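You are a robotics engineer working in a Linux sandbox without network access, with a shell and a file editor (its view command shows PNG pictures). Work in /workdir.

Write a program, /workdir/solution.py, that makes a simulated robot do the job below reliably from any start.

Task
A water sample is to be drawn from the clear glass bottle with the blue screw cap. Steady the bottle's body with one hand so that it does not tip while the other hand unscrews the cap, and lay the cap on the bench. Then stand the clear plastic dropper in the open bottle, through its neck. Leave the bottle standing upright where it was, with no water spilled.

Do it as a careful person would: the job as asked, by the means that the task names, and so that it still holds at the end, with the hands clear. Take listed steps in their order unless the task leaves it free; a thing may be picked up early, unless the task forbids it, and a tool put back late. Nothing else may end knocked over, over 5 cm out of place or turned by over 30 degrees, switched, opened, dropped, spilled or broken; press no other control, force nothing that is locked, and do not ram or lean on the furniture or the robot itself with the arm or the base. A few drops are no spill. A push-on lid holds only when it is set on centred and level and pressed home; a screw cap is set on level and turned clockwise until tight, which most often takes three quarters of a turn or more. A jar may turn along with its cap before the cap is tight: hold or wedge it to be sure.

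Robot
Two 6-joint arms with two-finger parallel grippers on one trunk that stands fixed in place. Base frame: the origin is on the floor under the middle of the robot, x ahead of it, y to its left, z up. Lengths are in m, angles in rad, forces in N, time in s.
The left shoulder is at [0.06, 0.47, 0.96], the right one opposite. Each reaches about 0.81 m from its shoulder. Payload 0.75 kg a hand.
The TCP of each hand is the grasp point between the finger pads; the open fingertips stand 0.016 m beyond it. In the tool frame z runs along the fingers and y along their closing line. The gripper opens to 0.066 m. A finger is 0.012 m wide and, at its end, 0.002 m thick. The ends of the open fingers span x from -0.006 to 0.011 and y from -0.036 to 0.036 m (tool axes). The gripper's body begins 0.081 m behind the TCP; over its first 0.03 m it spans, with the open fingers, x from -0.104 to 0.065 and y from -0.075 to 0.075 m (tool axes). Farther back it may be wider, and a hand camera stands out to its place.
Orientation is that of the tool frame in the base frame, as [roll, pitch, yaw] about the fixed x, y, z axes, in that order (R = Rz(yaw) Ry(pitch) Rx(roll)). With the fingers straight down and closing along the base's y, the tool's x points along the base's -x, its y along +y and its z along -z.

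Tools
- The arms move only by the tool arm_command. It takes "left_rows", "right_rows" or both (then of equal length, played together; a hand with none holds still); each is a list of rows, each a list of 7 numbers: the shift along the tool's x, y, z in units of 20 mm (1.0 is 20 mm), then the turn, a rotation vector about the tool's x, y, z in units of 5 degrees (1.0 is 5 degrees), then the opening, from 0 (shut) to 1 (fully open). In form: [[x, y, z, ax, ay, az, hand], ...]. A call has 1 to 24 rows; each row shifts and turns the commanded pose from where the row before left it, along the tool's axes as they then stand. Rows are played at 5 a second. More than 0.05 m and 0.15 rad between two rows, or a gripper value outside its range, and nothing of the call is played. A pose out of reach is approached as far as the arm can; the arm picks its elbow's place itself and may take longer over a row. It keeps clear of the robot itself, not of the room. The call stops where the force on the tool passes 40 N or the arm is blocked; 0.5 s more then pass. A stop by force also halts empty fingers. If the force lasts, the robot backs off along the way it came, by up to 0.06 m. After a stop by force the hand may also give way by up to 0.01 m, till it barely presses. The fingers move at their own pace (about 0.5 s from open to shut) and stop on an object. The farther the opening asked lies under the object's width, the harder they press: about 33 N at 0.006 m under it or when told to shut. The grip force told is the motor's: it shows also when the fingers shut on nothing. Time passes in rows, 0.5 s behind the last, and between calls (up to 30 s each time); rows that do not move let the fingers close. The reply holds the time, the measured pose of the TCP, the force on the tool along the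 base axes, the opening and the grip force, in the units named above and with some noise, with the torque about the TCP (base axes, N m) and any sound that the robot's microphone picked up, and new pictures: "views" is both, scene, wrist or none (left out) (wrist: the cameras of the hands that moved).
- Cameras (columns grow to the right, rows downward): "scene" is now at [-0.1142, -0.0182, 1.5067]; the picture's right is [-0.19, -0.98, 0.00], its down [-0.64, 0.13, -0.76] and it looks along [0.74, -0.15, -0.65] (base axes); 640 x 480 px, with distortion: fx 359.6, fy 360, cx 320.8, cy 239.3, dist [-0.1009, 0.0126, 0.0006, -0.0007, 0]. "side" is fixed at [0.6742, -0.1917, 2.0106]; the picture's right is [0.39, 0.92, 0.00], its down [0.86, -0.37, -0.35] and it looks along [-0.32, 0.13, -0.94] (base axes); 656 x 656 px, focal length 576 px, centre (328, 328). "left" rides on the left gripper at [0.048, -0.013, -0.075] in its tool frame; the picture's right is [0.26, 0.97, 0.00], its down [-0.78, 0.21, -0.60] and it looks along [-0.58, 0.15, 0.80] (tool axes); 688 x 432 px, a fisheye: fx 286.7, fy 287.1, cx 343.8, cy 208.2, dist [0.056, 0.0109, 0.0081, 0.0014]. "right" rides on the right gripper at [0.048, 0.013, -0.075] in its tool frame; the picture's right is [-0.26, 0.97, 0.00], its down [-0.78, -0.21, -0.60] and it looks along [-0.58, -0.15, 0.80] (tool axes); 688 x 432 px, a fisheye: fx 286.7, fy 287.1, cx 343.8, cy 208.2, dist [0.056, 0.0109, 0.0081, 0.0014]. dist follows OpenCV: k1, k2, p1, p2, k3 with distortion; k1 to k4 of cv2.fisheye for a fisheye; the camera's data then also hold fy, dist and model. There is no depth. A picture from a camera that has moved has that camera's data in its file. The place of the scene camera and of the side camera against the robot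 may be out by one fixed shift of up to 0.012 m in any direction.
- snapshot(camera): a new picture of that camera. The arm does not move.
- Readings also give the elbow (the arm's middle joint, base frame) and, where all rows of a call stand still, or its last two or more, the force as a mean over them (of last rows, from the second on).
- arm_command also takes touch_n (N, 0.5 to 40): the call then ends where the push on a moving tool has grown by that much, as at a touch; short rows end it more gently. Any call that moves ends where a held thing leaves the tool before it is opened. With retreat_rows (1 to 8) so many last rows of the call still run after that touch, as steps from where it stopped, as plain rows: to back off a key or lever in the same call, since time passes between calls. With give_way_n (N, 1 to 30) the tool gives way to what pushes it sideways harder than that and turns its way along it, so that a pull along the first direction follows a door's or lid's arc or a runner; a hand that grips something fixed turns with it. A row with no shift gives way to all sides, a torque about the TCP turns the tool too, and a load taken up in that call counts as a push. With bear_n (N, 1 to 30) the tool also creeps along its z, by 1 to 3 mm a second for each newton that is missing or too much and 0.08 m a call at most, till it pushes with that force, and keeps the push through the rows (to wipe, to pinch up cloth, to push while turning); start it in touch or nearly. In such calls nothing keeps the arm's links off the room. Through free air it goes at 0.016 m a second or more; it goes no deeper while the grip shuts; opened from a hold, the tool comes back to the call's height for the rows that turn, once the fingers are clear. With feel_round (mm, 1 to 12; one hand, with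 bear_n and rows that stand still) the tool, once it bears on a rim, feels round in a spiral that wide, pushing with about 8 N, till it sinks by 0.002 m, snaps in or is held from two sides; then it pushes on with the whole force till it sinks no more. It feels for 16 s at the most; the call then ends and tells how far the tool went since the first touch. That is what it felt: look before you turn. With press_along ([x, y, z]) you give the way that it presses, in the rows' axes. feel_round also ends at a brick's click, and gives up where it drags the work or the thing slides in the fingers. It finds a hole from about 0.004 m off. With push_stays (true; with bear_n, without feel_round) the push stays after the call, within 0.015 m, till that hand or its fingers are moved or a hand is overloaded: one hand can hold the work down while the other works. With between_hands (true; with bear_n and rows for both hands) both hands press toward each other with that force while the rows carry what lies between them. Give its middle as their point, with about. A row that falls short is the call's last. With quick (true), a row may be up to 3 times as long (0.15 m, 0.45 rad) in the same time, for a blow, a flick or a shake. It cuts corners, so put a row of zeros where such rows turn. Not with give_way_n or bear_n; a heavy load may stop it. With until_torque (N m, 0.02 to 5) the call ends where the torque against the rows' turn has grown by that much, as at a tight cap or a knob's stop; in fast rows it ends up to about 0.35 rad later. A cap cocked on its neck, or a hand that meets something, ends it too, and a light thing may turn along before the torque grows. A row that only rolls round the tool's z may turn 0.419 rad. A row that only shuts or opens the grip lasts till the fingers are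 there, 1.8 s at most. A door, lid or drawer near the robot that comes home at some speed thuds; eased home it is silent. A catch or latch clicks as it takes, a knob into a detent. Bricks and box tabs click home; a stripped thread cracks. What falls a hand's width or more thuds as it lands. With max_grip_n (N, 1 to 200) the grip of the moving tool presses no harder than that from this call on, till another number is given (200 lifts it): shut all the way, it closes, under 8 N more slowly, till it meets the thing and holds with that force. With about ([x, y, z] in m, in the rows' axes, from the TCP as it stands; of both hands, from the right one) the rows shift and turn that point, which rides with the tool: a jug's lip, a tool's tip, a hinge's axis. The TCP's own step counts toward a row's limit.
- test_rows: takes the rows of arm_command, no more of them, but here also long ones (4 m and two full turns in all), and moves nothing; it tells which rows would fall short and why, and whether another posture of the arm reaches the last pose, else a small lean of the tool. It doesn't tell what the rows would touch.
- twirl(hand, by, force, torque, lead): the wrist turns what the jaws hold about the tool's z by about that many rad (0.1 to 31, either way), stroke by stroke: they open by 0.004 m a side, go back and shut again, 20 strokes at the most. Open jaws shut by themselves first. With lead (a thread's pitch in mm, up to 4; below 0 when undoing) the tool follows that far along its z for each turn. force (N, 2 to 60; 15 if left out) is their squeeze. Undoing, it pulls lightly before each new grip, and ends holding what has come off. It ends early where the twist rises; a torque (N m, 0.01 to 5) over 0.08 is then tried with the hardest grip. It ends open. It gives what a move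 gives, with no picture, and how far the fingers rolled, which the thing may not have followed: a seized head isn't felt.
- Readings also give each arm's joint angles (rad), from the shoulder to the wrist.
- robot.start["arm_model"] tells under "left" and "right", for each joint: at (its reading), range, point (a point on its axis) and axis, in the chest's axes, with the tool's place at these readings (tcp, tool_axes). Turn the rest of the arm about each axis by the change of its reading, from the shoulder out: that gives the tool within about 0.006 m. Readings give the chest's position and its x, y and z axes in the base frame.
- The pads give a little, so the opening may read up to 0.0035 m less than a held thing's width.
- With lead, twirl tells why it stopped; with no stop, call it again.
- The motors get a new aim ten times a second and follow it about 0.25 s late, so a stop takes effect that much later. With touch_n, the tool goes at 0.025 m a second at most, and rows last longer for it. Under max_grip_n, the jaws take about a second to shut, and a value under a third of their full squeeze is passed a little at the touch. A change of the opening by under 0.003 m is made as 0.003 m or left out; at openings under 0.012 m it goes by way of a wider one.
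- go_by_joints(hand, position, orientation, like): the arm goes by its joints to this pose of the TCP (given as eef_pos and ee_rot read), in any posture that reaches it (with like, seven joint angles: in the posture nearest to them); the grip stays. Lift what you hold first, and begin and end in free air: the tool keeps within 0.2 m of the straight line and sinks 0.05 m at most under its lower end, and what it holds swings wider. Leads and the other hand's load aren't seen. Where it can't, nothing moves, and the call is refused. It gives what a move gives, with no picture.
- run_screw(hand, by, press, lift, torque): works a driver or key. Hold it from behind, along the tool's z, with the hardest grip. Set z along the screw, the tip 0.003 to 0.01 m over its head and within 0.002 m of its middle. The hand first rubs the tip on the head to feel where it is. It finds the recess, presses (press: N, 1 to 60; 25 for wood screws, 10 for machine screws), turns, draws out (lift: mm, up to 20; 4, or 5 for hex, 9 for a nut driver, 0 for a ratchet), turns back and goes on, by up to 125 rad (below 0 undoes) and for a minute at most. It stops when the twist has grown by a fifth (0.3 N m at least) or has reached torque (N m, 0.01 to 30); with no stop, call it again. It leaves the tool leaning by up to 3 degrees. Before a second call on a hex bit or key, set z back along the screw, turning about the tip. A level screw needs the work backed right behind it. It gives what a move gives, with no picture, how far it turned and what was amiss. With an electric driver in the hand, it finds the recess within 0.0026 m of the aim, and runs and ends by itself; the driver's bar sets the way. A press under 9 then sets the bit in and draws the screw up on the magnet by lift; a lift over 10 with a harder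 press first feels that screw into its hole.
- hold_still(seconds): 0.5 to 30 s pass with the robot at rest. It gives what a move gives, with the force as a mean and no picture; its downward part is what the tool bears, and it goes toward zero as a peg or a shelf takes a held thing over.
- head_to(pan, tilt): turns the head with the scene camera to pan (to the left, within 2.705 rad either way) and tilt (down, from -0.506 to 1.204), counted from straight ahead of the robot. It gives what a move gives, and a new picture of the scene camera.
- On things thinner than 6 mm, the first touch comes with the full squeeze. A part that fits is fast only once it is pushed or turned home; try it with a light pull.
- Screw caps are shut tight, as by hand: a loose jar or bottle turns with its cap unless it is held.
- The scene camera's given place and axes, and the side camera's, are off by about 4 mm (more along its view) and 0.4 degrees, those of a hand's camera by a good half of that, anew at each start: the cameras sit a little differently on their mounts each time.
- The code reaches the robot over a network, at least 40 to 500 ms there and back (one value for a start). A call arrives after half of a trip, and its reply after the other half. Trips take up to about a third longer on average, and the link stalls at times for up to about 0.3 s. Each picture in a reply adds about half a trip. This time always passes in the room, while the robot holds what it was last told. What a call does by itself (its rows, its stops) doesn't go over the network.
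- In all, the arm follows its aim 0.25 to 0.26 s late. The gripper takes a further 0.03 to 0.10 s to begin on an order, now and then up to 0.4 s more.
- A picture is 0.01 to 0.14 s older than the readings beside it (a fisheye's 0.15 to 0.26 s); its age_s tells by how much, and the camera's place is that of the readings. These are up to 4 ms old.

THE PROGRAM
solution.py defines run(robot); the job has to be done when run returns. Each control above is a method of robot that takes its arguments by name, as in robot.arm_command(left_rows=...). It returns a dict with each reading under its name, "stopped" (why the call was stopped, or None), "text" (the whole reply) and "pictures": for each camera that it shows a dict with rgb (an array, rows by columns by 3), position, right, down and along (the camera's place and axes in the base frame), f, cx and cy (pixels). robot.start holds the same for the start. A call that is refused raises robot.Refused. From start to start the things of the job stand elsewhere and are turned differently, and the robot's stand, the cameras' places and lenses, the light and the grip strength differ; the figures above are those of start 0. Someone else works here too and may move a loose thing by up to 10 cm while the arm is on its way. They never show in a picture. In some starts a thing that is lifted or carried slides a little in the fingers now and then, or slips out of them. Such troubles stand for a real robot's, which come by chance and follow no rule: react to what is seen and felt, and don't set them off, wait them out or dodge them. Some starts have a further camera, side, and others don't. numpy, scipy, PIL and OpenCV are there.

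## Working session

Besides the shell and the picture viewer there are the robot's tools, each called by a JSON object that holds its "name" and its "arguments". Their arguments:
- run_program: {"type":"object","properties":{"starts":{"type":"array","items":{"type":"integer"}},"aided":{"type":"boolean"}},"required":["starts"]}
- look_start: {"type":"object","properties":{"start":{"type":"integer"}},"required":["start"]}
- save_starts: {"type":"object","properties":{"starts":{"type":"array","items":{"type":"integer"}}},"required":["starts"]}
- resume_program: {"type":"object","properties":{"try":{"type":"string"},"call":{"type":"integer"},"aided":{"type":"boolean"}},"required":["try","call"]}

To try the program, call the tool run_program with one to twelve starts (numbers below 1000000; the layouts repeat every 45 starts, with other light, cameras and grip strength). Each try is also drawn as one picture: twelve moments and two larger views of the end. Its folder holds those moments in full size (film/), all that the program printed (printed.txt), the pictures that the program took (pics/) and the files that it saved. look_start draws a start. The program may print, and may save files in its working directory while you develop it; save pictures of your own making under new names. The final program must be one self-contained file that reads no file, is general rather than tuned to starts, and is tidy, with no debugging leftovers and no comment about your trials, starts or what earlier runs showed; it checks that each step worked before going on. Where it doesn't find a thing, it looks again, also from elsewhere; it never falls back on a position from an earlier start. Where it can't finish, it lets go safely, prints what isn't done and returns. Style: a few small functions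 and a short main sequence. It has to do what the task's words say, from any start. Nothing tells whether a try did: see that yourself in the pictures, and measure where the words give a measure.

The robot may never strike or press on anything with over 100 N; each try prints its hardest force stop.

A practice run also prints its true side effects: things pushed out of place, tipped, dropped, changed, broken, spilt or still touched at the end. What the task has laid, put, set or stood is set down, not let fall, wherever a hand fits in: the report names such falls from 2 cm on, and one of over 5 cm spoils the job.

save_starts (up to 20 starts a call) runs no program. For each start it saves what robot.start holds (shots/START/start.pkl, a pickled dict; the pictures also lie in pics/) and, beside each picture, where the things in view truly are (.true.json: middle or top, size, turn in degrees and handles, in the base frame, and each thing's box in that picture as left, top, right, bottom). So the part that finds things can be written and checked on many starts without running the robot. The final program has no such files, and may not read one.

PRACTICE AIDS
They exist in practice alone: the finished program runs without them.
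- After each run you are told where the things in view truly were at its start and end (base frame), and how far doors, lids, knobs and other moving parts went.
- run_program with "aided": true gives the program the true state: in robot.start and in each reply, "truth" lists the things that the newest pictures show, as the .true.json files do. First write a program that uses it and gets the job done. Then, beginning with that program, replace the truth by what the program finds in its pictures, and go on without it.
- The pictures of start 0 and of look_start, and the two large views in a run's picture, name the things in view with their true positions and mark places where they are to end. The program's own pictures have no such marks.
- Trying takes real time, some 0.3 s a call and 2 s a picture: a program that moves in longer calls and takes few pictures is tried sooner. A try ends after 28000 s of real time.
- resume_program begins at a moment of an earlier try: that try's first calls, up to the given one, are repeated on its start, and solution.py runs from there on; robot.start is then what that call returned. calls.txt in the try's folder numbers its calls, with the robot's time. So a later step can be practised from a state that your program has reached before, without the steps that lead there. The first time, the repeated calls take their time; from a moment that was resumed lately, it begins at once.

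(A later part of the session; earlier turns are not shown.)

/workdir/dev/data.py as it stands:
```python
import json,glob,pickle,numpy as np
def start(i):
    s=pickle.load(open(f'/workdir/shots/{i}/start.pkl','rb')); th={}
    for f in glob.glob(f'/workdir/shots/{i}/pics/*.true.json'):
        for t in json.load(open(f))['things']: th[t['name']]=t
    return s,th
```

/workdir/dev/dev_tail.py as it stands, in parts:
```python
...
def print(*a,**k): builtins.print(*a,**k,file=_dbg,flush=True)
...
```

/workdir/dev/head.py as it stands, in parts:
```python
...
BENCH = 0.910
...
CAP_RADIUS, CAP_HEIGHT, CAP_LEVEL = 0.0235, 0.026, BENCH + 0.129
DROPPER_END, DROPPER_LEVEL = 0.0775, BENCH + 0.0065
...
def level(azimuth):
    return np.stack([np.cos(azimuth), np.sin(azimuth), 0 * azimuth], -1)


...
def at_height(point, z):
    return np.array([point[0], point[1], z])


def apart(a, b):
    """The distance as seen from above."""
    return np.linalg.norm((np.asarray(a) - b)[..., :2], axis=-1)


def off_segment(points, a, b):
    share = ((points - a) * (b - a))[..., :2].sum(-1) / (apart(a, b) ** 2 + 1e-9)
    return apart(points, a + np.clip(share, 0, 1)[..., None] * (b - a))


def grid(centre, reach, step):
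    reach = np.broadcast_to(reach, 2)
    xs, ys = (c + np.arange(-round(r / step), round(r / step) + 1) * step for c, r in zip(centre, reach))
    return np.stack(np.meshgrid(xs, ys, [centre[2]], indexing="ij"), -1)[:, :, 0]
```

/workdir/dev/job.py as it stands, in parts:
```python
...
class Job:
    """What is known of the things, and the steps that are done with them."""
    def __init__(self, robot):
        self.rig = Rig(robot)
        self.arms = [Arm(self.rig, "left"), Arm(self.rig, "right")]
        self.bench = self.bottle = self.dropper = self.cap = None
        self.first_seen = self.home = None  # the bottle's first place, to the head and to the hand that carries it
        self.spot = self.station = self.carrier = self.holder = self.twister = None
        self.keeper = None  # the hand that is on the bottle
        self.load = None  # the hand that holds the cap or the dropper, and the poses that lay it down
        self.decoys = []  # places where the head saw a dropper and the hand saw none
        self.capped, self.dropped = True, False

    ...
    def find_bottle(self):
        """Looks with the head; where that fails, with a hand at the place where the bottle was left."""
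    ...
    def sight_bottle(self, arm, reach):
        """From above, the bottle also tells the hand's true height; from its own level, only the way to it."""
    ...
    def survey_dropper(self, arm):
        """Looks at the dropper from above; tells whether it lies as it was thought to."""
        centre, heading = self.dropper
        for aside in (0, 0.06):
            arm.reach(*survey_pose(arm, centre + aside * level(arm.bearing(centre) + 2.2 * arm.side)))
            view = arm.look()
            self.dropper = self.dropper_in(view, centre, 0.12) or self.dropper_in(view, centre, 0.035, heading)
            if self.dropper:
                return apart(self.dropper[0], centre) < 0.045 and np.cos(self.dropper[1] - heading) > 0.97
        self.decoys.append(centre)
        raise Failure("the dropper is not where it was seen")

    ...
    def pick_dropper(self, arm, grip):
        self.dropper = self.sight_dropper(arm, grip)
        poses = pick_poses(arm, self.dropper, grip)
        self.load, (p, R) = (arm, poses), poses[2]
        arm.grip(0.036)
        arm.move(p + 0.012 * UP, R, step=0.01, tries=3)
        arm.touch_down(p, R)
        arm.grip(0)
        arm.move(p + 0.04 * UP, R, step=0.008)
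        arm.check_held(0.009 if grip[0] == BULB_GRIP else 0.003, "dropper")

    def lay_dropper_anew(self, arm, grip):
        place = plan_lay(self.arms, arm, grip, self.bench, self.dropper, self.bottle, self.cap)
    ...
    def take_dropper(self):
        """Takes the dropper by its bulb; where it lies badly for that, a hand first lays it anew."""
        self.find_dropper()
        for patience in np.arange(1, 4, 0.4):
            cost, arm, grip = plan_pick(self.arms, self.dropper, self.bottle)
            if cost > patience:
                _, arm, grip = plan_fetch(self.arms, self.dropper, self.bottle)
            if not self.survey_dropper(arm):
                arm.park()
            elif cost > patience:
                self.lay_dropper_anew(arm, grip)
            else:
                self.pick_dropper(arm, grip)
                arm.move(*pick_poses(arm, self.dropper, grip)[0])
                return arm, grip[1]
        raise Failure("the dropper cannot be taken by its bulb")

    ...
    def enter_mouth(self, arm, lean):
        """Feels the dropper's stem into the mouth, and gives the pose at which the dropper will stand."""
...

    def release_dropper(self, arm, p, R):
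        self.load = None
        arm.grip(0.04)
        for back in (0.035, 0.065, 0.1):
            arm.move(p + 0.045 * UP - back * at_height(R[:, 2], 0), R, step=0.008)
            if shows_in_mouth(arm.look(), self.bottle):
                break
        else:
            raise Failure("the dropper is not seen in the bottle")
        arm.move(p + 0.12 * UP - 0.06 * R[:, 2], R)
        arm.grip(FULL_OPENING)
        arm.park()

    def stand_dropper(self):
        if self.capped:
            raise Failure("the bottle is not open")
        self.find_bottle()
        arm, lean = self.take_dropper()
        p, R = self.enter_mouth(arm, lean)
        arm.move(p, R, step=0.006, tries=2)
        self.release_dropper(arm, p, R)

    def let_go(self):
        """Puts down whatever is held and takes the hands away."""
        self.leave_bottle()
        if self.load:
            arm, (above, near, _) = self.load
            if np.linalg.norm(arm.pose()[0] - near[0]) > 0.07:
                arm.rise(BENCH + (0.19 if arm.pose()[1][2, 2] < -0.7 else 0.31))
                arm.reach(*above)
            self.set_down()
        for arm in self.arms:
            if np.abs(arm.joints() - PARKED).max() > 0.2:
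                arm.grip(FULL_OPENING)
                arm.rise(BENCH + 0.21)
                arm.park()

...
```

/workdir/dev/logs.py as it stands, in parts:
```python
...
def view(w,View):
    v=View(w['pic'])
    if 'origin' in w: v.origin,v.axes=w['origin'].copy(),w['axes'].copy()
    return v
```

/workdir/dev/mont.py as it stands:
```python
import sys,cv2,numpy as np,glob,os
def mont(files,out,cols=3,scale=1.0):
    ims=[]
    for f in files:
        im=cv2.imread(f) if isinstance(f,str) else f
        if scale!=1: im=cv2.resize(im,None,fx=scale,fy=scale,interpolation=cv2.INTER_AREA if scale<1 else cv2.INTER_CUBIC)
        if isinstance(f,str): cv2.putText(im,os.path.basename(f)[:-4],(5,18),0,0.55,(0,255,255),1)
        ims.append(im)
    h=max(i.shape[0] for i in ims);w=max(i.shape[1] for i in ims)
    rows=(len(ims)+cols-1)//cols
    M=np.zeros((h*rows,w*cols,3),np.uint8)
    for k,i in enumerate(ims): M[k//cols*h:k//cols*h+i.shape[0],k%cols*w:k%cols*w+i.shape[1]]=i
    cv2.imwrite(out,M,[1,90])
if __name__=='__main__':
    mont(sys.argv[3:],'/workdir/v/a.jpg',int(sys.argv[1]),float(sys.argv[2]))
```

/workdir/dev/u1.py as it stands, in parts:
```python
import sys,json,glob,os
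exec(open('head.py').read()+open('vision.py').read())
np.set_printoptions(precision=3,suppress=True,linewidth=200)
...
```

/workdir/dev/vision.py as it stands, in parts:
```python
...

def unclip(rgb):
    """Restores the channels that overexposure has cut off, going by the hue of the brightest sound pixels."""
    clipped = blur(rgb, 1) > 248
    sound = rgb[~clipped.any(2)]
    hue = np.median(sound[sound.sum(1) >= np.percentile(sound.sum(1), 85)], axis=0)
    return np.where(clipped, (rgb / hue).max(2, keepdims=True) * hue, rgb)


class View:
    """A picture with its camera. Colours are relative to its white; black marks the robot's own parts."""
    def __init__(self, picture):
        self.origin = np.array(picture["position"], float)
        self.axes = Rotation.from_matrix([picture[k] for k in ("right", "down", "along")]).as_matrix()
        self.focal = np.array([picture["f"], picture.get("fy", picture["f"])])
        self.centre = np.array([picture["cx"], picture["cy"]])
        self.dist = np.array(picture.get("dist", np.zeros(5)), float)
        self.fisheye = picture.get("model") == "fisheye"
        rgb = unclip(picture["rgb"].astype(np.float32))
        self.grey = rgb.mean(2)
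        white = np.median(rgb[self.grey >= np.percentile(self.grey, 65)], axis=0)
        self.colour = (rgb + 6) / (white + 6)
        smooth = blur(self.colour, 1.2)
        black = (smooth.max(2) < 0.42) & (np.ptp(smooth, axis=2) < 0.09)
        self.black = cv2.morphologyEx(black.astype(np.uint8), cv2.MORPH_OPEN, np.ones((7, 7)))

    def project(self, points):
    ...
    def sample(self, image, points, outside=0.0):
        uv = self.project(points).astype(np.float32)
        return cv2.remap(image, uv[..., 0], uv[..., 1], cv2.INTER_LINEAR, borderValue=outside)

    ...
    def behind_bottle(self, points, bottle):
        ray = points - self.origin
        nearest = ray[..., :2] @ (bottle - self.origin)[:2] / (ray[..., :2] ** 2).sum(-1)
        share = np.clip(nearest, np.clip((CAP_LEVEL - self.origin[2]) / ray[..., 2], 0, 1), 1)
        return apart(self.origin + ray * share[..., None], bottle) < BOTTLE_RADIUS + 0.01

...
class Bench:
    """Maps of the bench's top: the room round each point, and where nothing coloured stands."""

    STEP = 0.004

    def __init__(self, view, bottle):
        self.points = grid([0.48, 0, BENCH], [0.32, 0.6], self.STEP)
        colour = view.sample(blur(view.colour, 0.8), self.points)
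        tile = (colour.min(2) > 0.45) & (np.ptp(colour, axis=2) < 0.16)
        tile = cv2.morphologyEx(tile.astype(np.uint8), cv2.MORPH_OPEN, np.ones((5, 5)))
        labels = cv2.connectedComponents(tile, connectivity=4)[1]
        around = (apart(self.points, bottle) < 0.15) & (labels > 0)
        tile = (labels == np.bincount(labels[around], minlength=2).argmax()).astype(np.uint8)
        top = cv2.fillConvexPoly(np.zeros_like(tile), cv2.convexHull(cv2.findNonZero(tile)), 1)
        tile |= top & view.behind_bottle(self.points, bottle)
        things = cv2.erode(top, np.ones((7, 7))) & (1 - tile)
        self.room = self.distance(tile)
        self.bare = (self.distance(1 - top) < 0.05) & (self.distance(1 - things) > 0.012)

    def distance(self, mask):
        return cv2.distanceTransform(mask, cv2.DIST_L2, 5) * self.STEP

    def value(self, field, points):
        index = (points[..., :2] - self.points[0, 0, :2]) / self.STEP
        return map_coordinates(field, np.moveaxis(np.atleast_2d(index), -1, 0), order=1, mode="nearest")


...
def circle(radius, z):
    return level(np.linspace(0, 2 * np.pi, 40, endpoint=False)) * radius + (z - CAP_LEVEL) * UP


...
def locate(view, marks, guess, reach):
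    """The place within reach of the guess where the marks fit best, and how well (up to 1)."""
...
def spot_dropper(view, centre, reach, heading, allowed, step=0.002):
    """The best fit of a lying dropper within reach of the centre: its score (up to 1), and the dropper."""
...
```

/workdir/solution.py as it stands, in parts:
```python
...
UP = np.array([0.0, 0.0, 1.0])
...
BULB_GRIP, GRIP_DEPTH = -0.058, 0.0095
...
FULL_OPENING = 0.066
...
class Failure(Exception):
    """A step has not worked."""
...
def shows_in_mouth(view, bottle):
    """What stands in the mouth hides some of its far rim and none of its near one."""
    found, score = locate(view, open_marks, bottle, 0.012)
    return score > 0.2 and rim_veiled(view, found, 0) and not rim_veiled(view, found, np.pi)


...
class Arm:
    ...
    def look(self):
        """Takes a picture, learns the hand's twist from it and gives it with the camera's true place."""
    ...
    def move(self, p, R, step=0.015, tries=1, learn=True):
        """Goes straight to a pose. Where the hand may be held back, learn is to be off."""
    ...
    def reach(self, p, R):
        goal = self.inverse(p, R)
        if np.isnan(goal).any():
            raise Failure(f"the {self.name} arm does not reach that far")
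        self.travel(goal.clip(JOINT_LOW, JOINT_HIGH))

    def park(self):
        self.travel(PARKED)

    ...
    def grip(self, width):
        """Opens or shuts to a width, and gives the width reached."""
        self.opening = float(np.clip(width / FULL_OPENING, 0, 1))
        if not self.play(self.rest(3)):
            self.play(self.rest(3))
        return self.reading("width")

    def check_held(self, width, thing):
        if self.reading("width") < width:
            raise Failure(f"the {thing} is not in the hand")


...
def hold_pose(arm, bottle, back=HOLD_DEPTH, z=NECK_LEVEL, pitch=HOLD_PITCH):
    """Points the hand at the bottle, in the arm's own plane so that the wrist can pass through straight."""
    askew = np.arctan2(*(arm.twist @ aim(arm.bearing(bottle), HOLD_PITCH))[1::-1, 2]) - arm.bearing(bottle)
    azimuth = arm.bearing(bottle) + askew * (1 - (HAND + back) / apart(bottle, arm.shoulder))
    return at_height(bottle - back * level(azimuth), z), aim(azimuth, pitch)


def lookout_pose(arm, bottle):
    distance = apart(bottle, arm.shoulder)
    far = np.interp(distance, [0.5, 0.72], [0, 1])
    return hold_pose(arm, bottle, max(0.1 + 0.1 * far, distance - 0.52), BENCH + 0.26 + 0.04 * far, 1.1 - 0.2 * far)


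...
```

```bash
cd /workdir/dev; for f in head vision motion plan job; do cp $f.py ${f}_v9.py; done
python - <<'EOF'
s=open('vision.py').read()
old=s[s.index("        tile = (colour.min(2) > 0.45)"):s.index("        labels = cv2.connectedComponents(tile")]
new='''        tile = (colour.min(2) > 0.45) & (np.ptp(colour, axis=2) < 0.16)
        hue = np.log((colour[..., 2] + 1e-3) / (colour[..., 0] + 1e-3))
        bluer = hue > np.median(hue[tile & (apart(self.points, bottle) < 0.25)]) + 0.055
        slabs = opened(bluer & tile & ~view.behind_bottle(self.points, bottle), 9)
        tile = opened(tile, 5) & (1 - slabs)
'''
s=s.replace(old,new)
s=s.replace("things = cv2.erode(top, np.ones((7, 7))) & (1 - tile)","things = cv2.erode(top, np.ones((7, 7))) & (1 - tile) | cv2.dilate(slabs, np.ones((7, 7)))")
s=s.replace("def unclip(rgb):",'''def opened(mask, size):
    return cv2.morphologyEx(mask.astype(np.uint8), cv2.MORPH_OPEN, np.ones((size, size)))


def unclip(rgb):''')
s=s.replace('''        black = (smooth.max(2) < 0.42) & (np.ptp(smooth, axis=2) < 0.09)
        self.black = cv2.morphologyEx(black.astype(np.uint8), cv2.MORPH_OPEN, np.ones((7, 7)))
''','''        self.black = opened((smooth.max(2) < 0.42) & (np.ptp(smooth, axis=2) < 0.09), 7)
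''')
s=s.replace('''"""Maps of the bench's top: the room round each point, and where nothing coloured stands."""''','''"""Maps of the bench's top: the room round each point, and where nothing coloured or broad and grey stands."""''')
open('vision.py','w').write(s)
EOF
cat > u4.py <<'EOF'
import sys,os,pickle
from data import start
ver=sys.argv[1]
exec(open('head.py').read()+open(ver).read())
np.set_printoptions(precision=3,suppress=True,linewidth=200)
S=sorted(int(d) for d in os.listdir('../shots')); out=[]
for i in S:
    s,th=start(i); v=View(s['pictures']['scene']); B=at_height(locate(v,capped_marks,at_height(th['lab bottle']['centre'],CAP_LEVEL),0.04)[0],CAP_LEVEL); b=Bench(v,B)
    ok=lambda p:b.value(b.bare,p)&~v.behind_bottle(p,B)
    d=th['dropper']; c=at_height(d['centre'],DROPPER_LEVEL)
    st,(p,h)=spot_dropper(v,c,0.03,np.radians(d['yaw']),ok)
    sf,(pf,hf)=spot_dropper(v,np.array([0.5,0,DROPPER_LEVEL]),[0.25,0.42],None,lambda P:ok(P)&(off_segment(P,p-0.08*level(h),p+0.08*level(h))>0.015))
    print('%5d true %.2f false %.2f'%(i,st,sf),pf[:2],round(np.degrees(hf)),flush=True)
EOF
(python u4.py vision_v9.py > u4a.txt &  python u4.py vision.py > u4b.txt; wait); paste u4a.txt u4b.txt | expand -t 55 | sort -k5 -n -r | head -40
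```

```text
   47 true 0.48 false 0.59 [ 0.672 -0.414] 180            47 true 0.48 false 0.59 [ 0.672 -0.414] 180
   42 true 0.52 false 0.58 [0.644 0.374] 180              42 true 0.52 false 0.53 [ 0.704 -0.416] 0
  208 true 0.54 false 0.57 [0.508 0.352] 90              208 true 0.54 false 0.20 [0.75  0.366] 177
  217 true 0.57 false 0.56 [ 0.652 -0.408] 0             217 true 0.57 false 0.56 [ 0.652 -0.408] 0
  206 true 0.62 false 0.56 [ 0.656 -0.414] 0             206 true 0.62 false 0.56 [ 0.656 -0.414] 0
   37 true 0.55 false 0.55 [ 0.718 -0.418] 180            37 true 0.55 false 0.55 [ 0.718 -0.418] 180
 4502 true 0.58 false 0.54 [ 0.658 -0.414] 183          4502 true 0.58 false 0.54 [ 0.658 -0.414] 183
   30 true 0.64 false 0.54 [ 0.608 -0.406] 0              30 true 0.64 false 0.54 [ 0.608 -0.406] 0
  214 true 0.54 false 0.53 [ 0.636 -0.414] 180           214 true 0.54 false 0.53 [ 0.636 -0.414] 180
  210 true 0.66 false 0.53 [ 0.608 -0.396] 0             210 true 0.66 false 0.53 [ 0.608 -0.396] 0
 4507 true 0.67 false 0.52 [ 0.702 -0.412] 0            4507 true 0.67 false 0.52 [ 0.702 -0.412] 0
   41 true 0.56 false 0.52 [ 0.662 -0.41 ] 0              41 true 0.56 false 0.52 [ 0.662 -0.41 ] 0
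 4753 true 0.43 false 0.51 [0.622 0.27 ] 180            4753 true 0.43 false 0.23 [ 0.574 -0.256] 174
  212 true 0.57 false 0.51 [ 0.66  -0.376] 183           212 true 0.57 false 0.51 [ 0.66  -0.376] 183
   32 true 0.55 false 0.51 [ 0.75  -0.368] 183            32 true 0.55 false 0.51 [ 0.75  -0.368] 183
  111 true 0.51 false 0.50 [0.65 0.26] 180               111 true 0.51 false 0.14 [ 0.5   -0.296] 354
   34 true 0.55 false 0.50 [ 0.622 -0.414] 180            34 true 0.55 false 0.50 [ 0.622 -0.414] 180
    3 true 0.62 false 0.50 [ 0.72  -0.366] 0               3 true 0.62 false 0.50 [ 0.72  -0.366] 0
 4746 true 0.53 false 0.49 [0.498 0.344] 90             4746 true 0.53 false 0.22 [0.75 0.25] 195
 4556 true 0.66 false 0.49 [0.572 0.38 ] 90             4556 true 0.66 false 0.18 [0.592 0.074] 75
  215 true 0.55 false 0.48 [ 0.664 -0.306] 0             215 true 0.55 false 0.48 [ 0.664 -0.306] 0
    7 true 0.63 false 0.48 [ 0.61 -0.42] 183               7 true 0.63 false 0.48 [ 0.61 -0.42] 183
   43 true 0.54 false 0.47 [ 0.73  -0.376] 180            43 true 0.54 false 0.47 [ 0.73  -0.376] 180
    8 true 0.54 false 0.47 [ 0.72  -0.308] 183             8 true 0.54 false 0.47 [ 0.72  -0.308] 183
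 4573 true 0.57 false 0.45 [0.616 0.256] 180            4573 true 0.57 false 0.17 [0.75  0.036] 132
 4526 true 0.59 false 0.45 [0.634 0.36 ] 180            4526 true 0.59 false 0.20 [ 0.726 -0.058] 279
 4708 true 0.56 false 0.44 [0.512 0.328] 90             4708 true 0.56 false 0.20 [0.51  0.018] 72
   12 true 0.57 false 0.44 [ 0.748 -0.368] 357            12 true 0.57 false 0.44 [ 0.748 -0.368] 357
 4656 true 0.56 false 0.43 [0.63  0.256] 180            4656 true 0.56 false 0.23 [0.746 0.024] 138
  216 true 0.58 false 0.43 [ 0.434 -0.066] 171           216 true 0.58 false 0.43 [ 0.434 -0.066] 171
   91 true 0.60 false 0.43 [ 0.662 -0.328] 183            91 true 0.60 false 0.43 [ 0.662 -0.328] 183
   39 true 0.62 false 0.43 [ 0.414 -0.06 ] 171            39 true 0.62 false 0.43 [ 0.414 -0.06 ] 171
   36 true 0.54 false 0.43 [ 0.346 -0.05 ] 351            36 true 0.54 false 0.43 [ 0.346 -0.05 ] 351
   33 true 0.60 false 0.43 [ 0.746 -0.372] 357            33 true 0.60 false 0.43 [ 0.746 -0.372] 357
   24 true 0.64 false 0.43 [ 0.73  -0.312] 180            24 true 0.64 false 0.43 [ 0.73  -0.312] 180
 4521 true 0.50 false 0.41 [0.618 0.272] 0              4521 true 0.50 false 0.19 [0.75  0.366] 177
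 4511 true 0.65 false 0.41 [0.676 0.316] 3              4511 true 0.65 false 0.19 [0.58  0.076] 75
   21 true 0.55 false 0.41 [0.634 0.28 ] 180              21 true 0.55 false 0.15 [0.75  0.264] 186
 4611 true 0.53 false 0.40 [0.516 0.346] 90             4611 true 0.53 false 0.16 [ 0.614 -0.076] 168
    1 true 0.63 false 0.40 [ 0.744 -0.314] 183             1 true 0.63 false 0.40 [ 0.744 -0.314] 183
```

```bash
cd /workdir/dev; cat > u5.py <<'EOF'
from u1 import *
from data import start
ims=[]
for i,pf in ((47,(0.672,-0.414)),(216,(0.434,-0.066)),(215,(0.664,-0.306)),(10,(0.447,-0.224)),(3,(0.324,-0.253)),(12,(0.317,-0.165))):
    s,th=start(i); v=View(s['pictures']['scene']); B=at_height(th['lab bottle']['centre'],CAP_LEVEL); b=Bench(v,B)
    P=grid([0.5,-0.2,BENCH],[0.3,0.3],0.002)
    top=(v.sample(v.colour,P)*200).clip(0,255).astype(np.uint8)[:,:,::-1].copy()
    bare=b.value(b.bare,P); top[~bare]=top[~bare]//2
    k=np.round((np.array(pf)-P[0,0,:2])/0.002).astype(int); cv2.circle(top,(int(k[1]),int(k[0])),4,(0,0,255),1)
    ims.append(cv2.resize(top[::-1,::-1],None,fx=1.5,fy=1.5))
from mont import mont
mont(ims,'/workdir/v/a.jpg',3)
EOF
python u5.py; paste u4b.txt | sort -k3 -n | head -8
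```

```text
 4753 true 0.43 false 0.23 [ 0.574 -0.256] 174
   44 true 0.45 false 0.25 [ 0.518 -0.28 ] 336
   45 true 0.46 false 0.33 [ 0.686 -0.312] 0
    2 true 0.47 false 0.22 [ 0.71  -0.026] 279
   47 true 0.48 false 0.59 [ 0.672 -0.414] 180
  209 true 0.49 false 0.39 [ 0.682 -0.298] 183
   10 true 0.50 false 0.26 [ 0.75  -0.312] 183
 4521 true 0.50 false 0.19 [0.75  0.366] 177
```

View /workdir/v/a.jpg

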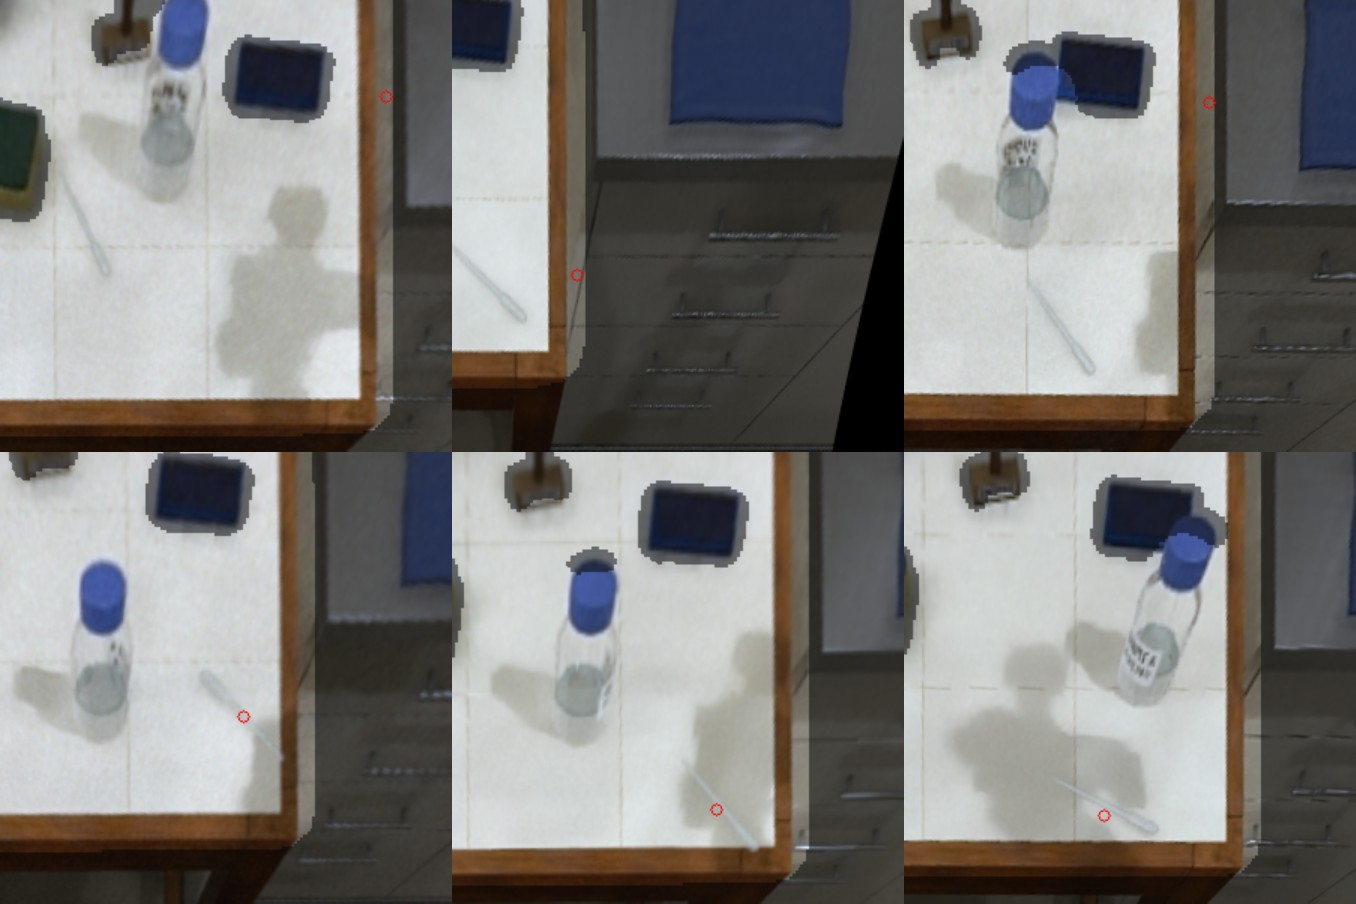

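```bash
cd /workdir/dev; sed 's/self.distance(1 - top) < 0.05/self.distance(1 - top) < 0.02/' vision.py > vb.py; sed -i 's/self.distance(1 - top) < 0.05/self.distance(1 - top) < 0.03/' vision.py
(python u4.py vision.py > u4a.txt &  python u4.py vb.py > u4b.txt; wait); sort -k5 -n -r u4a.txt| head -8; echo; sort -k5 -n -r u4b.txt| head -8; echo; paste u4a.txt u4b.txt | expand -t 55 | sort -k3 -n | head -5
```

```text
   37 true 0.55 false 0.40 [0.286 0.1  ] 90
   39 true 0.62 false 0.35 [ 0.442 -0.018] 180
    6 true 0.54 false 0.30 [0.732 0.05 ] 102
  215 true 0.55 false 0.29 [0.71  0.058] 273
  205 true 0.57 false 0.29 [0.716 0.154] 279
    5 true 0.53 false 0.29 [0.72 0.04] 285
    7 true 0.51 false 0.28 [0.51 0.4 ] 273
  209 true 0.49 false 0.27 [0.714 0.   ] 285

   37 true 0.55 false 0.40 [0.286 0.1  ] 90
   39 true 0.62 false 0.35 [ 0.442 -0.018] 180
    6 true 0.54 false 0.30 [0.732 0.05 ] 102
  215 true 0.55 false 0.29 [0.71  0.058] 273
  205 true 0.57 false 0.29 [0.716 0.154] 279
    5 true 0.53 false 0.29 [0.72 0.04] 285
    7 true 0.43 false 0.28 [0.51 0.4 ] 273
  209 true 0.49 false 0.27 [0.714 0.   ] 285

 4753 true 0.43 false 0.23 [ 0.574 -0.256] 174          4753 true 0.43 false 0.23 [ 0.574 -0.256] 174
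   44 true 0.45 false 0.21 [0.742 0.282] 195              44 true 0.45 false 0.21 [0.742 0.282] 195
   45 true 0.46 false 0.27 [ 0.38  -0.264] 180            45 true 0.46 false 0.27 [ 0.38  -0.264] 180
    2 true 0.47 false 0.22 [ 0.71  -0.026] 279             2 true 0.47 false 0.22 [ 0.71  -0.026] 279
   47 true 0.48 false 0.22 [ 0.484 -0.276] 162            47 true 0.48 false 0.22 [ 0.484 -0.276] 162
```

```bash
cd /workdir/dev; python - <<'EOF'
s=open('job.py').read()
s=s.replace("        self.decoys = []  # places where the head saw a dropper and the hand saw none\n","        self.decoys = []  # places where a hand went for the dropper in vain\n")
s=s.replace('''        self.decoys.append(centre)
        raise Failure("the dropper is not where it was seen")''','''        raise Failure("the dropper is not where it was seen")''')
s=s.replace('''        arm.check_held(0.009 if grip[0] == BULB_GRIP else 0.003, "dropper")
''','''        arm.check_held(0.009 if grip[0] == BULB_GRIP else 0.003, "dropper")
        self.decoys = []
''')
s=s.replace('''        for patience in np.arange(1, 4, 0.4):
''','''        for patience in np.arange(1, 4, 0.4):
            self.decoys.append(self.dropper[0])
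''')
old=s[s.index("    def release_dropper"):s.index("    def let_go")]
new='''    def release_dropper(self, arm, p, R):
        self.load = None
        arm.grip(0.04)
        arm.move(p + 0.045 * UP - 0.035 * at_height(R[:, 2], 0), R, step=0.008)
        arm.move(p + 0.12 * UP - 0.06 * R[:, 2], R)
        arm.grip(FULL_OPENING)
        arm.park()

    def check_dropper(self, arm):
        """Looks at the mouth from lower and lower, as a dropper that leans toward the camera hides little of it."""
        arm.reach(*lookout_pose(arm, self.bottle))
        self.sight_bottle(arm, 0.045)
        for z, pitch in ((0.235, 0.9), (0.22, 0.85), (0.205, 0.8), (0.19, 0.7)):
            arm.move(*hold_pose(arm, self.bottle, 0.1, BENCH + z, pitch), tries=2)
            if shows_in_mouth(arm.look(), self.bottle):
                arm.park()
                return
        raise Failure("the dropper is not seen in the bottle")

    def stand_dropper(self):
        if self.capped:
            raise Failure("the bottle is not open")
        self.find_bottle()
        arm, lean = self.take_dropper()
        p, R = self.enter_mouth(arm, lean)
        arm.move(p, R, step=0.006, tries=2)
        self.release_dropper(arm, p, R)
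        self.check_dropper(self.carrier)

'''
s=s.replace(old,new)
open('job.py','w').write(s)
EOF
cat > post2.py <<'EOF'
def survey_mouth(self,arm,tag):
    arm.reach(*lookout_pose(arm, self.bottle))
    self.sight_bottle(arm, 0.045); res=[]
    for z, pitch in ((0.235, 0.9), (0.22, 0.85), (0.205, 0.8), (0.19, 0.7)):
        arm.move(*hold_pose(arm, self.bottle, 0.1, BENCH + z, pitch), tries=2)
        v=arm.look(); VIEWS[-1].update(tag=tag,bottle=self.bottle.copy(),z=z); res.append(bool(shows_in_mouth(v,self.bottle)))
    arm.park(); print('MOUTH',tag,arm.name,res)
_sd=Job.stand_dropper
def sd(self):
    if not getattr(self,'did',0):
        self.did=1; self.find_bottle(); survey_mouth(self,self.carrier,'empty')
    _sd(self)
Job.stand_dropper=sd
Job.check_dropper=lambda self,arm:survey_mouth(self,arm,'full')
EOF
cat build.sh; sh build.sh dev_tail.py post2.py; tail -5 ../solution.py
```

```text
cd /workdir/dev; cat head.py vision.py motion.py plan.py job.py "$@" > ../solution.py; python3 -c "import ast;ast.parse(open('../solution.py').read())"
    if not getattr(self,'did',0):
        self.did=1; self.find_bottle(); survey_mouth(self,self.carrier,'empty')
    _sd(self)
Job.stand_dropper=sd
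Job.check_dropper=lambda self,arm:survey_mouth(self,arm,'full')
```

{"name": "run_program", "arguments": {"starts": [111,115,4753,118,126,128,124,119], "aided": true}}

```text
start 111: the program ran to its end; ended at 429 s after 237 calls; force stops 0; side effects: none; picture: runs/025_start111/film.png
truly, at the start (base frame, m): lab bottle middle [0.582, -0.127, 0.978], turned 38.0 degrees; dropper middle [0.421, -0.106, 0.917], turned -89.0 degrees; soil core middle [0.562, 0.542, 0.939], turned -91.0 degrees; bench scale tare button middle [0.534, 0.295, 0.929], slid to -0.0 (shut 0.0, open 0.002); soil core middle [0.562, 0.62, 0.939], turned -98.0 degrees; soil core middle [0.638, 0.542, 0.939], turned -70.0 degrees; soil core middle [0.562, 0.698, 0.939], turned -105.0 degrees; core tray middle [0.6, 0.62, 0.918], turned -90.0 degrees; bench scale middle [0.62, 0.35, 0.919], turned -90.0 degrees; soil core middle [0.638, 0.62, 0.939], turned -77.0 degrees
truly, at the end (base frame, m): lab bottle middle [0.588, -0.121, 0.978], turned 43.0 degrees; dropper middle [0.587, -0.126, 0.992], turned 111.0 degrees; cap middle [0.513, -0.331, 0.923], turned 172.0 degrees; soil core middle [0.562, 0.542, 0.939], turned -91.0 degrees; bench scale tare button middle [0.534, 0.295, 0.929], slid to -0.0 (shut 0.0, open 0.002); soil core middle [0.562, 0.62, 0.939], turned -98.0 degrees; soil core middle [0.562, 0.698, 0.939], turned -105.0 degrees; soil core middle [0.638, 0.542, 0.939], turned -70.0 degrees; core tray middle [0.6, 0.62, 0.918], turned -90.0 degrees; bench scale middle [0.62, 0.35, 0.919], turned -90.0 degrees; soil core middle [0.638, 0.62, 0.939], turned -77.0 degrees
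truly, parts that move: bench scale tare button slides from 0 (shut) to 2 (open) mm: -0 at the start, -0 to -0 on the way, -0 at the end

start 115: the program ran to its end; ended at 569 s after 313 calls; force stops 0; side effects: none; picture: runs/025_start115/film.png
truly, at the start (base frame, m): lab bottle middle [0.475, -0.1, 0.978], turned 105.0 degrees; dropper middle [0.442, 0.141, 0.917], turned -167.0 degrees; bench scale tare button middle [0.534, 0.595, 0.929], slid to -0.0 (shut 0.0, open 0.002); nail brush middle [0.58, 0.38, 0.927], turned 0.0 degrees; sampling spoon middle [0.586, 0.474, 0.914], turned 5.0 degrees; sponge middle [0.57, 0.28, 0.926]; cap middle [0.475, -0.1, 1.039], turned 105.0 degrees; bench scale middle [0.62, 0.65, 0.919], turned -90.0 degrees
truly, at the end (base frame, m): lab bottle middle [0.474, -0.097, 0.978], turned -141.0 degrees; dropper middle [0.475, -0.097, 0.993], turned 126.0 degrees; nail brush middle [0.58, 0.38, 0.927], turned 0.0 degrees; sampling spoon middle [0.586, 0.474, 0.914], turned 5.0 degrees; sponge middle [0.57, 0.28, 0.926]; bench scale middle [0.62, 0.65, 0.919], turned -90.0 degrees
truly, parts that move: bench scale tare button slides from 0 (shut) to 2 (open) mm: -0 at the start, -0 to -0 on the way, -0 at the end

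start 4753: the program ran to its end; ended at 658 s after 328 calls; force stops 0; side effects: none; picture: runs/025_start4753/film.png
truly, at the start (base frame, m): lab bottle middle [0.634, -0.215, 0.978], turned 146.0 degrees; dropper middle [0.395, -0.042, 0.917], turned -37.0 degrees; soil core middle [0.562, 0.542, 0.939], turned -91.0 degrees; bench scale tare button middle [0.534, 0.295, 0.929], slid to -0.0 (shut 0.0, open 0.002); soil core middle [0.562, 0.62, 0.939], turned -98.0 degrees; soil core middle [0.638, 0.542, 0.939], turned -70.0 degrees; soil core middle [0.562, 0.698, 0.939], turned -105.0 degrees; core tray middle [0.6, 0.62, 0.918], turned -90.0 degrees; bench scale middle [0.62, 0.35, 0.919], turned -90.0 degrees; soil core middle [0.638, 0.62, 0.939], turned -77.0 degrees; cap middle [0.634, -0.215, 1.039], turned 146.0 degrees
truly, at the end (base frame, m): lab bottle middle [0.641, -0.204, 0.978], turned 153.0 degrees; dropper middle [0.642, -0.204, 0.992], turned -124.0 degrees; cap middle [0.522, -0.368, 0.923], turned -64.0 degrees; soil core middle [0.562, 0.542, 0.939], turned -91.0 degrees; bench scale tare button middle [0.534, 0.295, 0.929], slid to -0.0 (shut 0.0, open 0.002); soil core middle [0.638, 0.542, 0.939], turned -70.0 degrees; core tray middle [0.6, 0.62, 0.918], turned -90.0 degrees; bench scale middle [0.62, 0.35, 0.919], turned -90.0 degrees
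truly, parts that move: bench scale tare button slides from 0 (shut) to 2 (open) mm: -0 at the start, -0 to -0 on the way, -0 at the end

start 118: the program ran to its end; ended at 414 s after 251 calls; force stops 0; side effects: none; picture: runs/025_start118/film.png
truly, at the start (base frame, m): lab bottle middle [0.634, -0.215, 0.978], turned 146.0 degrees; dropper middle [0.395, -0.042, 0.917], turned -37.0 degrees; soil core middle [0.562, 0.542, 0.939], turned -91.0 degrees; bench scale tare button middle [0.534, 0.295, 0.929], slid to -0.0 (shut 0.0, open 0.002); soil core middle [0.562, 0.62, 0.939], turned -98.0 degrees; soil core middle [0.638, 0.542, 0.939], turned -70.0 degrees; soil core middle [0.562, 0.698, 0.939], turned -105.0 degrees; core tray middle [0.6, 0.62, 0.918], turned -90.0 degrees; bench scale middle [0.62, 0.35, 0.919], turned -90.0 degrees; soil core middle [0.638, 0.62, 0.939], turned -77.0 degrees; cap middle [0.634, -0.215, 1.039], turned 146.0 degrees
truly, at the end (base frame, m): lab bottle middle [0.64, -0.209, 0.978], turned 149.0 degrees; dropper middle [0.642, -0.206, 0.993], turned -115.0 degrees; cap middle [0.524, -0.369, 0.923], turned -77.0 degrees; soil core middle [0.562, 0.542, 0.939], turned -91.0 degrees; bench scale tare button middle [0.534, 0.295, 0.929], slid to -0.0 (shut 0.0, open 0.002); soil core middle [0.562, 0.62, 0.939], turned -98.0 degrees; soil core middle [0.638, 0.542, 0.939], turned -70.0 degrees; soil core middle [0.562, 0.698, 0.939], turned -105.0 degrees; bench scale middle [0.62, 0.35, 0.919], turned -90.0 degrees; core tray middle [0.6, 0.62, 0.918], turned -90.0 degrees; soil core middle [0.638, 0.62, 0.939], turned -77.0 degrees
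truly, parts that move: bench scale tare button slides from 0 (shut) to 2 (open) mm: -0 at the start, -0 to -0 on the way, -0 at the end

start 126: the program ran to its end; ended at 511 s after 282 calls; force stops 0; side effects: none; picture: runs/025_start126/film.png
truly, at the start (base frame, m): lab bottle middle [0.647, 0.224, 0.978], turned -115.0 degrees; dropper middle [0.412, 0.057, 0.917], turned 44.0 degrees; sponge middle [0.62, 0.43, 0.926]; nail brush middle [0.63, 0.53, 0.927], turned 0.0 degrees; cap middle [0.647, 0.224, 1.039], turned -115.0 degrees
truly, at the end (base frame, m): lab bottle middle [0.649, 0.222, 0.978], turned -115.0 degrees; dropper middle [0.647, 0.221, 0.992], turned 161.0 degrees; cap middle [0.513, 0.376, 0.923], turned -94.0 degrees; sponge middle [0.62, 0.43, 0.926]; nail brush middle [0.63, 0.53, 0.927], turned 0.0 degrees

start 128: the program ran to its end; ended at 480 s after 287 calls; force stops 0; side effects: none; picture: runs/025_start128/film.png
truly, at the start (base frame, m): lab bottle middle [0.636, 0.154, 0.978], turned -97.0 degrees; dropper middle [0.482, 0.01, 0.917], turned -139.0 degrees; bench scale tare button middle [0.534, 0.595, 0.929], slid to -0.0 (shut 0.0, open 0.002); nail brush middle [0.58, 0.38, 0.927], turned 0.0 degrees; sampling spoon middle [0.586, 0.474, 0.914], turned 5.0 degrees; sponge middle [0.57, 0.28, 0.926]; bench scale middle [0.62, 0.65, 0.919], turned -90.0 degrees
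truly, at the end (base frame, m): lab bottle middle [0.637, 0.154, 0.978], turned -98.0 degrees; dropper middle [0.633, 0.158, 0.992], turned -26.0 degrees; bench scale tare button middle [0.534, 0.595, 0.929], slid to -0.0 (shut 0.0, open 0.002); nail brush middle [0.58, 0.38, 0.927], turned 0.0 degrees; sampling spoon middle [0.586, 0.474, 0.914], turned 5.0 degrees; sponge middle [0.57, 0.28, 0.926]; bench scale middle [0.62, 0.65, 0.919], turned -90.0 degrees
truly, parts that move: bench scale tare button slides from 0 (shut) to 2 (open) mm: -0 at the start, -0 to -0 on the way, -0 at the end

start 124: the program ran to its end; ended at 416 s after 222 calls; force stops 0; side effects: none; picture: runs/025_start124/film.png
truly, at the start (base frame, m): lab bottle middle [0.575, -0.163, 0.978], turned -9.0 degrees; dropper middle [0.357, -0.111, 0.917], turned -110.0 degrees; bench scale tare button middle [0.534, 0.395, 0.929], slid to -0.0 (shut 0.0, open 0.002); soil core middle [0.562, 0.642, 0.939], turned -91.0 degrees; bench scale middle [0.62, 0.45, 0.919], turned -90.0 degrees; soil core middle [0.562, 0.72, 0.939], turned -98.0 degrees; cap middle [0.575, -0.163, 1.039], turned -9.0 degrees; soil core middle [0.638, 0.642, 0.939], turned -70.0 degrees; sampling spoon middle [0.586, 0.274, 0.914], turned 5.0 degrees
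truly, at the end (base frame, m): lab bottle middle [0.579, -0.162, 0.978], turned -11.0 degrees; dropper middle [0.573, -0.163, 0.992], turned 76.0 degrees; bench scale tare button middle [0.534, 0.395, 0.929], slid to -0.0 (shut 0.0, open 0.002); cap middle [0.435, 0.23, 0.923], turned 47.0 degrees; soil core middle [0.562, 0.642, 0.939], turned -91.0 degrees; bench scale middle [0.62, 0.45, 0.919], turned -90.0 degrees; soil core middle [0.562, 0.72, 0.939], turned -98.0 degrees; sampling spoon middle [0.586, 0.274, 0.914], turned 5.0 degrees; soil core middle [0.638, 0.642, 0.939], turned -70.0 degrees
truly, parts that move: bench scale tare button slides from 0 (shut) to 2 (open) mm: -0 at the start, -0 to -0 on the way, -0 at the end

start 119: the program ran to its end; ended at 320 s after 197 calls; force stops 0; side effects: none; picture: runs/025_start119/film.png
truly, at the start (base frame, m): lab bottle middle [0.433, -0.206, 0.978], turned 67.0 degrees; dropper middle [0.465, -0.047, 0.917], turned -20.0 degrees; cap middle [0.433, -0.206, 1.039], turned 67.0 degrees; bench scale tare button middle [0.534, 0.495, 0.929], slid to -0.0 (shut 0.0, open 0.002); sampling spoon middle [0.586, 0.374, 0.914], turned 5.0 degrees; bench scale middle [0.62, 0.55, 0.919], turned -90.0 degrees; nail brush middle [0.58, 0.28, 0.927], turned 0.0 degrees
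truly, at the end (base frame, m): lab bottle middle [0.421, -0.199, 0.978], turned 69.0 degrees; dropper middle [0.42, -0.2, 0.991], turned 74.0 degrees; bench scale tare button middle [0.534, 0.495, 0.929], slid to -0.0 (shut 0.0, open 0.002); sampling spoon middle [0.586, 0.374, 0.914], turned 5.0 degrees; nail brush middle [0.58, 0.28, 0.927], turned 0.0 degrees; bench scale middle [0.62, 0.55, 0.919], turned -90.0 degrees; cap middle [0.33, -0.097, 0.923], turned -135.0 degrees
truly, parts that move: bench scale tare button slides from 0 (shut) to 2 (open) mm: -0 at the start, -0 to -0 on the way, -0 at the end
```

```bash
cd /workdir/runs; for d in 023_*; do echo "== $d"; grep -h "Trouble\|Not done\|STOP\|REACH\|GUARD\|MOUTH\|Traceback" $d/dbg.txt; done
```

```text
== 023_*
grep: 023_*/dbg.txt: No such file or directory
```

```bash
cd /workdir/runs; for d in 025_*; do echo "== $d"; grep -h "Trouble\|Not done\|STOP\|REACH\|GUARD\|MOUTH\|Traceback" $d/dbg.txt; done; grep -n "lab bottle" 025_start115/dbg.txt | sed 's/mount.*lab bottle/ /' | cut -c1-200 | head -40
```

```text
== 025_start111
MOUTH empty right [True, False, False, False]
   GUARD True
MOUTH full right [True, False, False, False]
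== 025_start115
[68] STOP arm_command stopped in row 1 (left hand): the held thing left the tool; the commanded pose is now the 
Trouble: what the left hand held has slipped out.
Trouble: the bottle slid in the fingers.
Trouble: the bottle slid in the fingers.
[166] STOP arm_command stopped in row 7 (left hand): the held thing left the tool; the commanded pose is now the 
Trouble: what the left hand held has slipped out.
MOUTH empty left [True, False, False, False]
   GUARD True
MOUTH full left [True, False, False, False]
== 025_start118
MOUTH empty right [True, True, False, False]
   GUARD True
MOUTH full right [True, False, False, False]
== 025_start119
MOUTH empty right [True, False, False, False]
   GUARD True
MOUTH full right [True, False, False, False]
== 025_start124
MOUTH empty right [True, False, False, False]
   GUARD True
MOUTH full right [True, False, False, False]
== 025_start126
MOUTH empty left [True, False, False, False]
Trouble: the dropper is not where it was seen.
   GUARD True
MOUTH full left [True, False, False, False]
== 025_start128
MOUTH empty left [True, False, False, False]
Trouble: the dropper is not where it was seen.
   GUARD True
MOUTH full left [True, False, False, False]
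== 025_start4753
MOUTH empty right [True, True, False, False]
Trouble: the dropper is not in the hand.
   GUARD True
MOUTH full right [True, False, False, False]
8:[4]   bottle [ 0.48  -0.106  1.039]   [0.475, -0.1, 0.978] yaw 105.0 tilt 0;
11:[7]   bottle [ 0.478 -0.104  1.039]   [0.475, -0.1, 0.978] yaw 105.0 tilt 0;
14:[10]   bottle [ 0.48  -0.102  1.039]   [0.475, -0.1, 0.978] yaw 105.0 tilt 0;
18:[16]      ~~ lab bottle [0.474, -0.101, 0.979] -> [0.474, -0.101, 0.998] 105.0 1
21:[17]      ~~ lab bottle [0.474, -0.101, 0.998] -> [0.45, -0.107, 0.996] 103.0 1
24:[18]      ~~ lab bottle [0.45, -0.107, 0.996] -> [0.424, -0.11, 0.996] 101.0 0
27:[19]      ~~ lab bottle [0.424, -0.11, 0.996] -> [0.4, -0.114, 0.996] 99.0 1
30:[20]      ~~ lab bottle [0.4, -0.114, 0.996] -> [0.376, -0.118, 0.996] 97.0 0
34:CARRIED [ 0.38  -0.119  1.039] lab bottle [0.376, -0.118, 0.978] yaw 98.0 tilt 1;
43:[40]   bottle [ 0.381 -0.112  1.039]   [0.377, -0.118, 0.978] yaw 98.0 tilt 0;
46:[44]   bottle [ 0.374 -0.114  1.039]   [0.377, -0.118, 0.978] yaw 98.0 tilt 0;
91:[91]   bottle [ 0.377 -0.127  1.039]   [0.374, -0.121, 0.978] yaw 102.0 tilt 0;
97:[102]      ~~ lab bottle [0.373, -0.124, 0.981] -> [0.371, -0.124, 0.998] 101.0 1
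110:[123]   bottle [ 0.384 -0.127  1.039]   [0.377, -0.124, 0.978] yaw 103.0 tilt 0;
116:[134]      ~~ lab bottle [0.379, -0.124, 0.979] -> [0.378, -0.125, 0.992] 102.0 1
129:[154]   bottle [ 0.387 -0.134  1.039]   [0.382, -0.127, 0.978] yaw 103.0 tilt 0;
135:[165]      ~~ lab bottle [0.381, -0.127, 0.981] -> [0.381, -0.13, 0.995] 104.0 1
137:[166]      ~~ lab bottle [0.381, -0.13, 0.995] -> [0.407, -0.15, 0.978] -149.0 0
149:[173]   bottle [ 0.412 -0.155  1.039]   [0.407, -0.15, 0.978] yaw -149.0 tilt 0;
155:[185]      ~~ lab bottle [0.407, -0.15, 0.979] -> [0.407, -0.152, 0.997] -148.0 1
157:[186]      ~~ lab bottle [0.407, -0.152, 0.997] -> [0.43, -0.134, 0.999] -146.0 1
159:[188]      ~~ lab bottle [0.428, -0.133, 0.995] -> [0.449, -0.115, 0.997] -144.0 1
161:[189]      ~~ lab bottle [0.449, -0.115, 0.997] -> [0.471, -0.098, 0.997] -141.0 1
164:CARRIED [ 0.48  -0.1    1.039] lab bottle [0.473, -0.095, 0.979] yaw -141.0 tilt 2;
175:[212]   bottle [ 0.479 -0.102  1.039]   [0.474, -0.097, 0.978] yaw -141.0 tilt 0;
181:      TIP [-108.  221. -129.] BULB [  19.  250. -129.] dropper [0.442, 0.141, 0.917] yaw -167.0 tilt 0; lab bottle [0.474, -0.097, 0.978] yaw -141.0 tilt 0;
187:      TIP [-108.  221. -129.] BULB [  19.  250. -129.] dropper [0.442, 0.141, 0.917] yaw -167.0 tilt 0; lab bottle [0.474, -0.097, 0.978] yaw -141.0 tilt 0;
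193:      TIP [-108.  221. -129.] BULB [  19.  250. -129.] dropper [0.442, 0.141, 0.917] yaw -167.0 tilt 0; lab bottle [0.474, -0.097, 0.978] yaw -141.0 tilt 0;
199:      TIP [-108.  221. -129.] BULB [  19.  250. -129.] dropper [0.442, 0.141, 0.917] yaw -167.0 tilt 0; lab bottle [0.474, -0.097, 0.978] yaw -141.0 tilt 0;
243:      TIP [-4.  3. 24.] BULB [ -1.  -0. 153.] dropper [0.472, -0.096, 1.147] yaw 139.0 tilt 88; lab bottle [0.474, -0.097, 0.978] yaw -141.0 tilt 0;
245:      TIP [ -5.   6. -55.] BULB [-2.  3. 74.] dropper [0.471, -0.093, 1.068] yaw 133.0 tilt 88; lab bottle [0.474, -0.097, 0.978] yaw -141.0 tilt 0;
250:      TIP [ -5.   6. -55.] BULB [-2.  3. 74.] dropper [0.471, -0.093, 1.068] yaw 133.0 tilt 88; lab bottle [0.474, -0.097, 0.978] yaw -141.0 tilt 0;
262:[301]   bottle [ 0.475 -0.103  1.039]   [0.474, -0.097, 0.978] yaw -141.0 tilt 0;
268:      TIP [  -5.    9. -130.] BULB [ 5. -6. -1.] dropper [0.475, -0.097, 0.993] yaw 126.0 tilt 82; lab bottle [0.474, -0.097, 0.978] yaw -141.0 tilt 0;
274:      TIP [  -5.    9. -130.] BULB [ 5. -6. -1.] dropper [0.475, -0.097, 0.993] yaw 126.0 tilt 82; lab bottle [0.474, -0.097, 0.978] yaw -141.0 tilt 0;
280:      TIP [  -5.    9. -130.] BULB [ 5. -6. -1.] dropper [0.475, -0.097, 0.993] yaw 126.0 tilt 82; lab bottle [0.474, -0.097, 0.978] yaw -141.0 tilt 0;
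286:      TIP [  -5.    9. -130.] BULB [ 5. -6. -1.] dropper [0.475, -0.097, 0.993] yaw 126.0 tilt 82; lab bottle [0.474, -0.097, 0.978] yaw -141.0 tilt 0;
```

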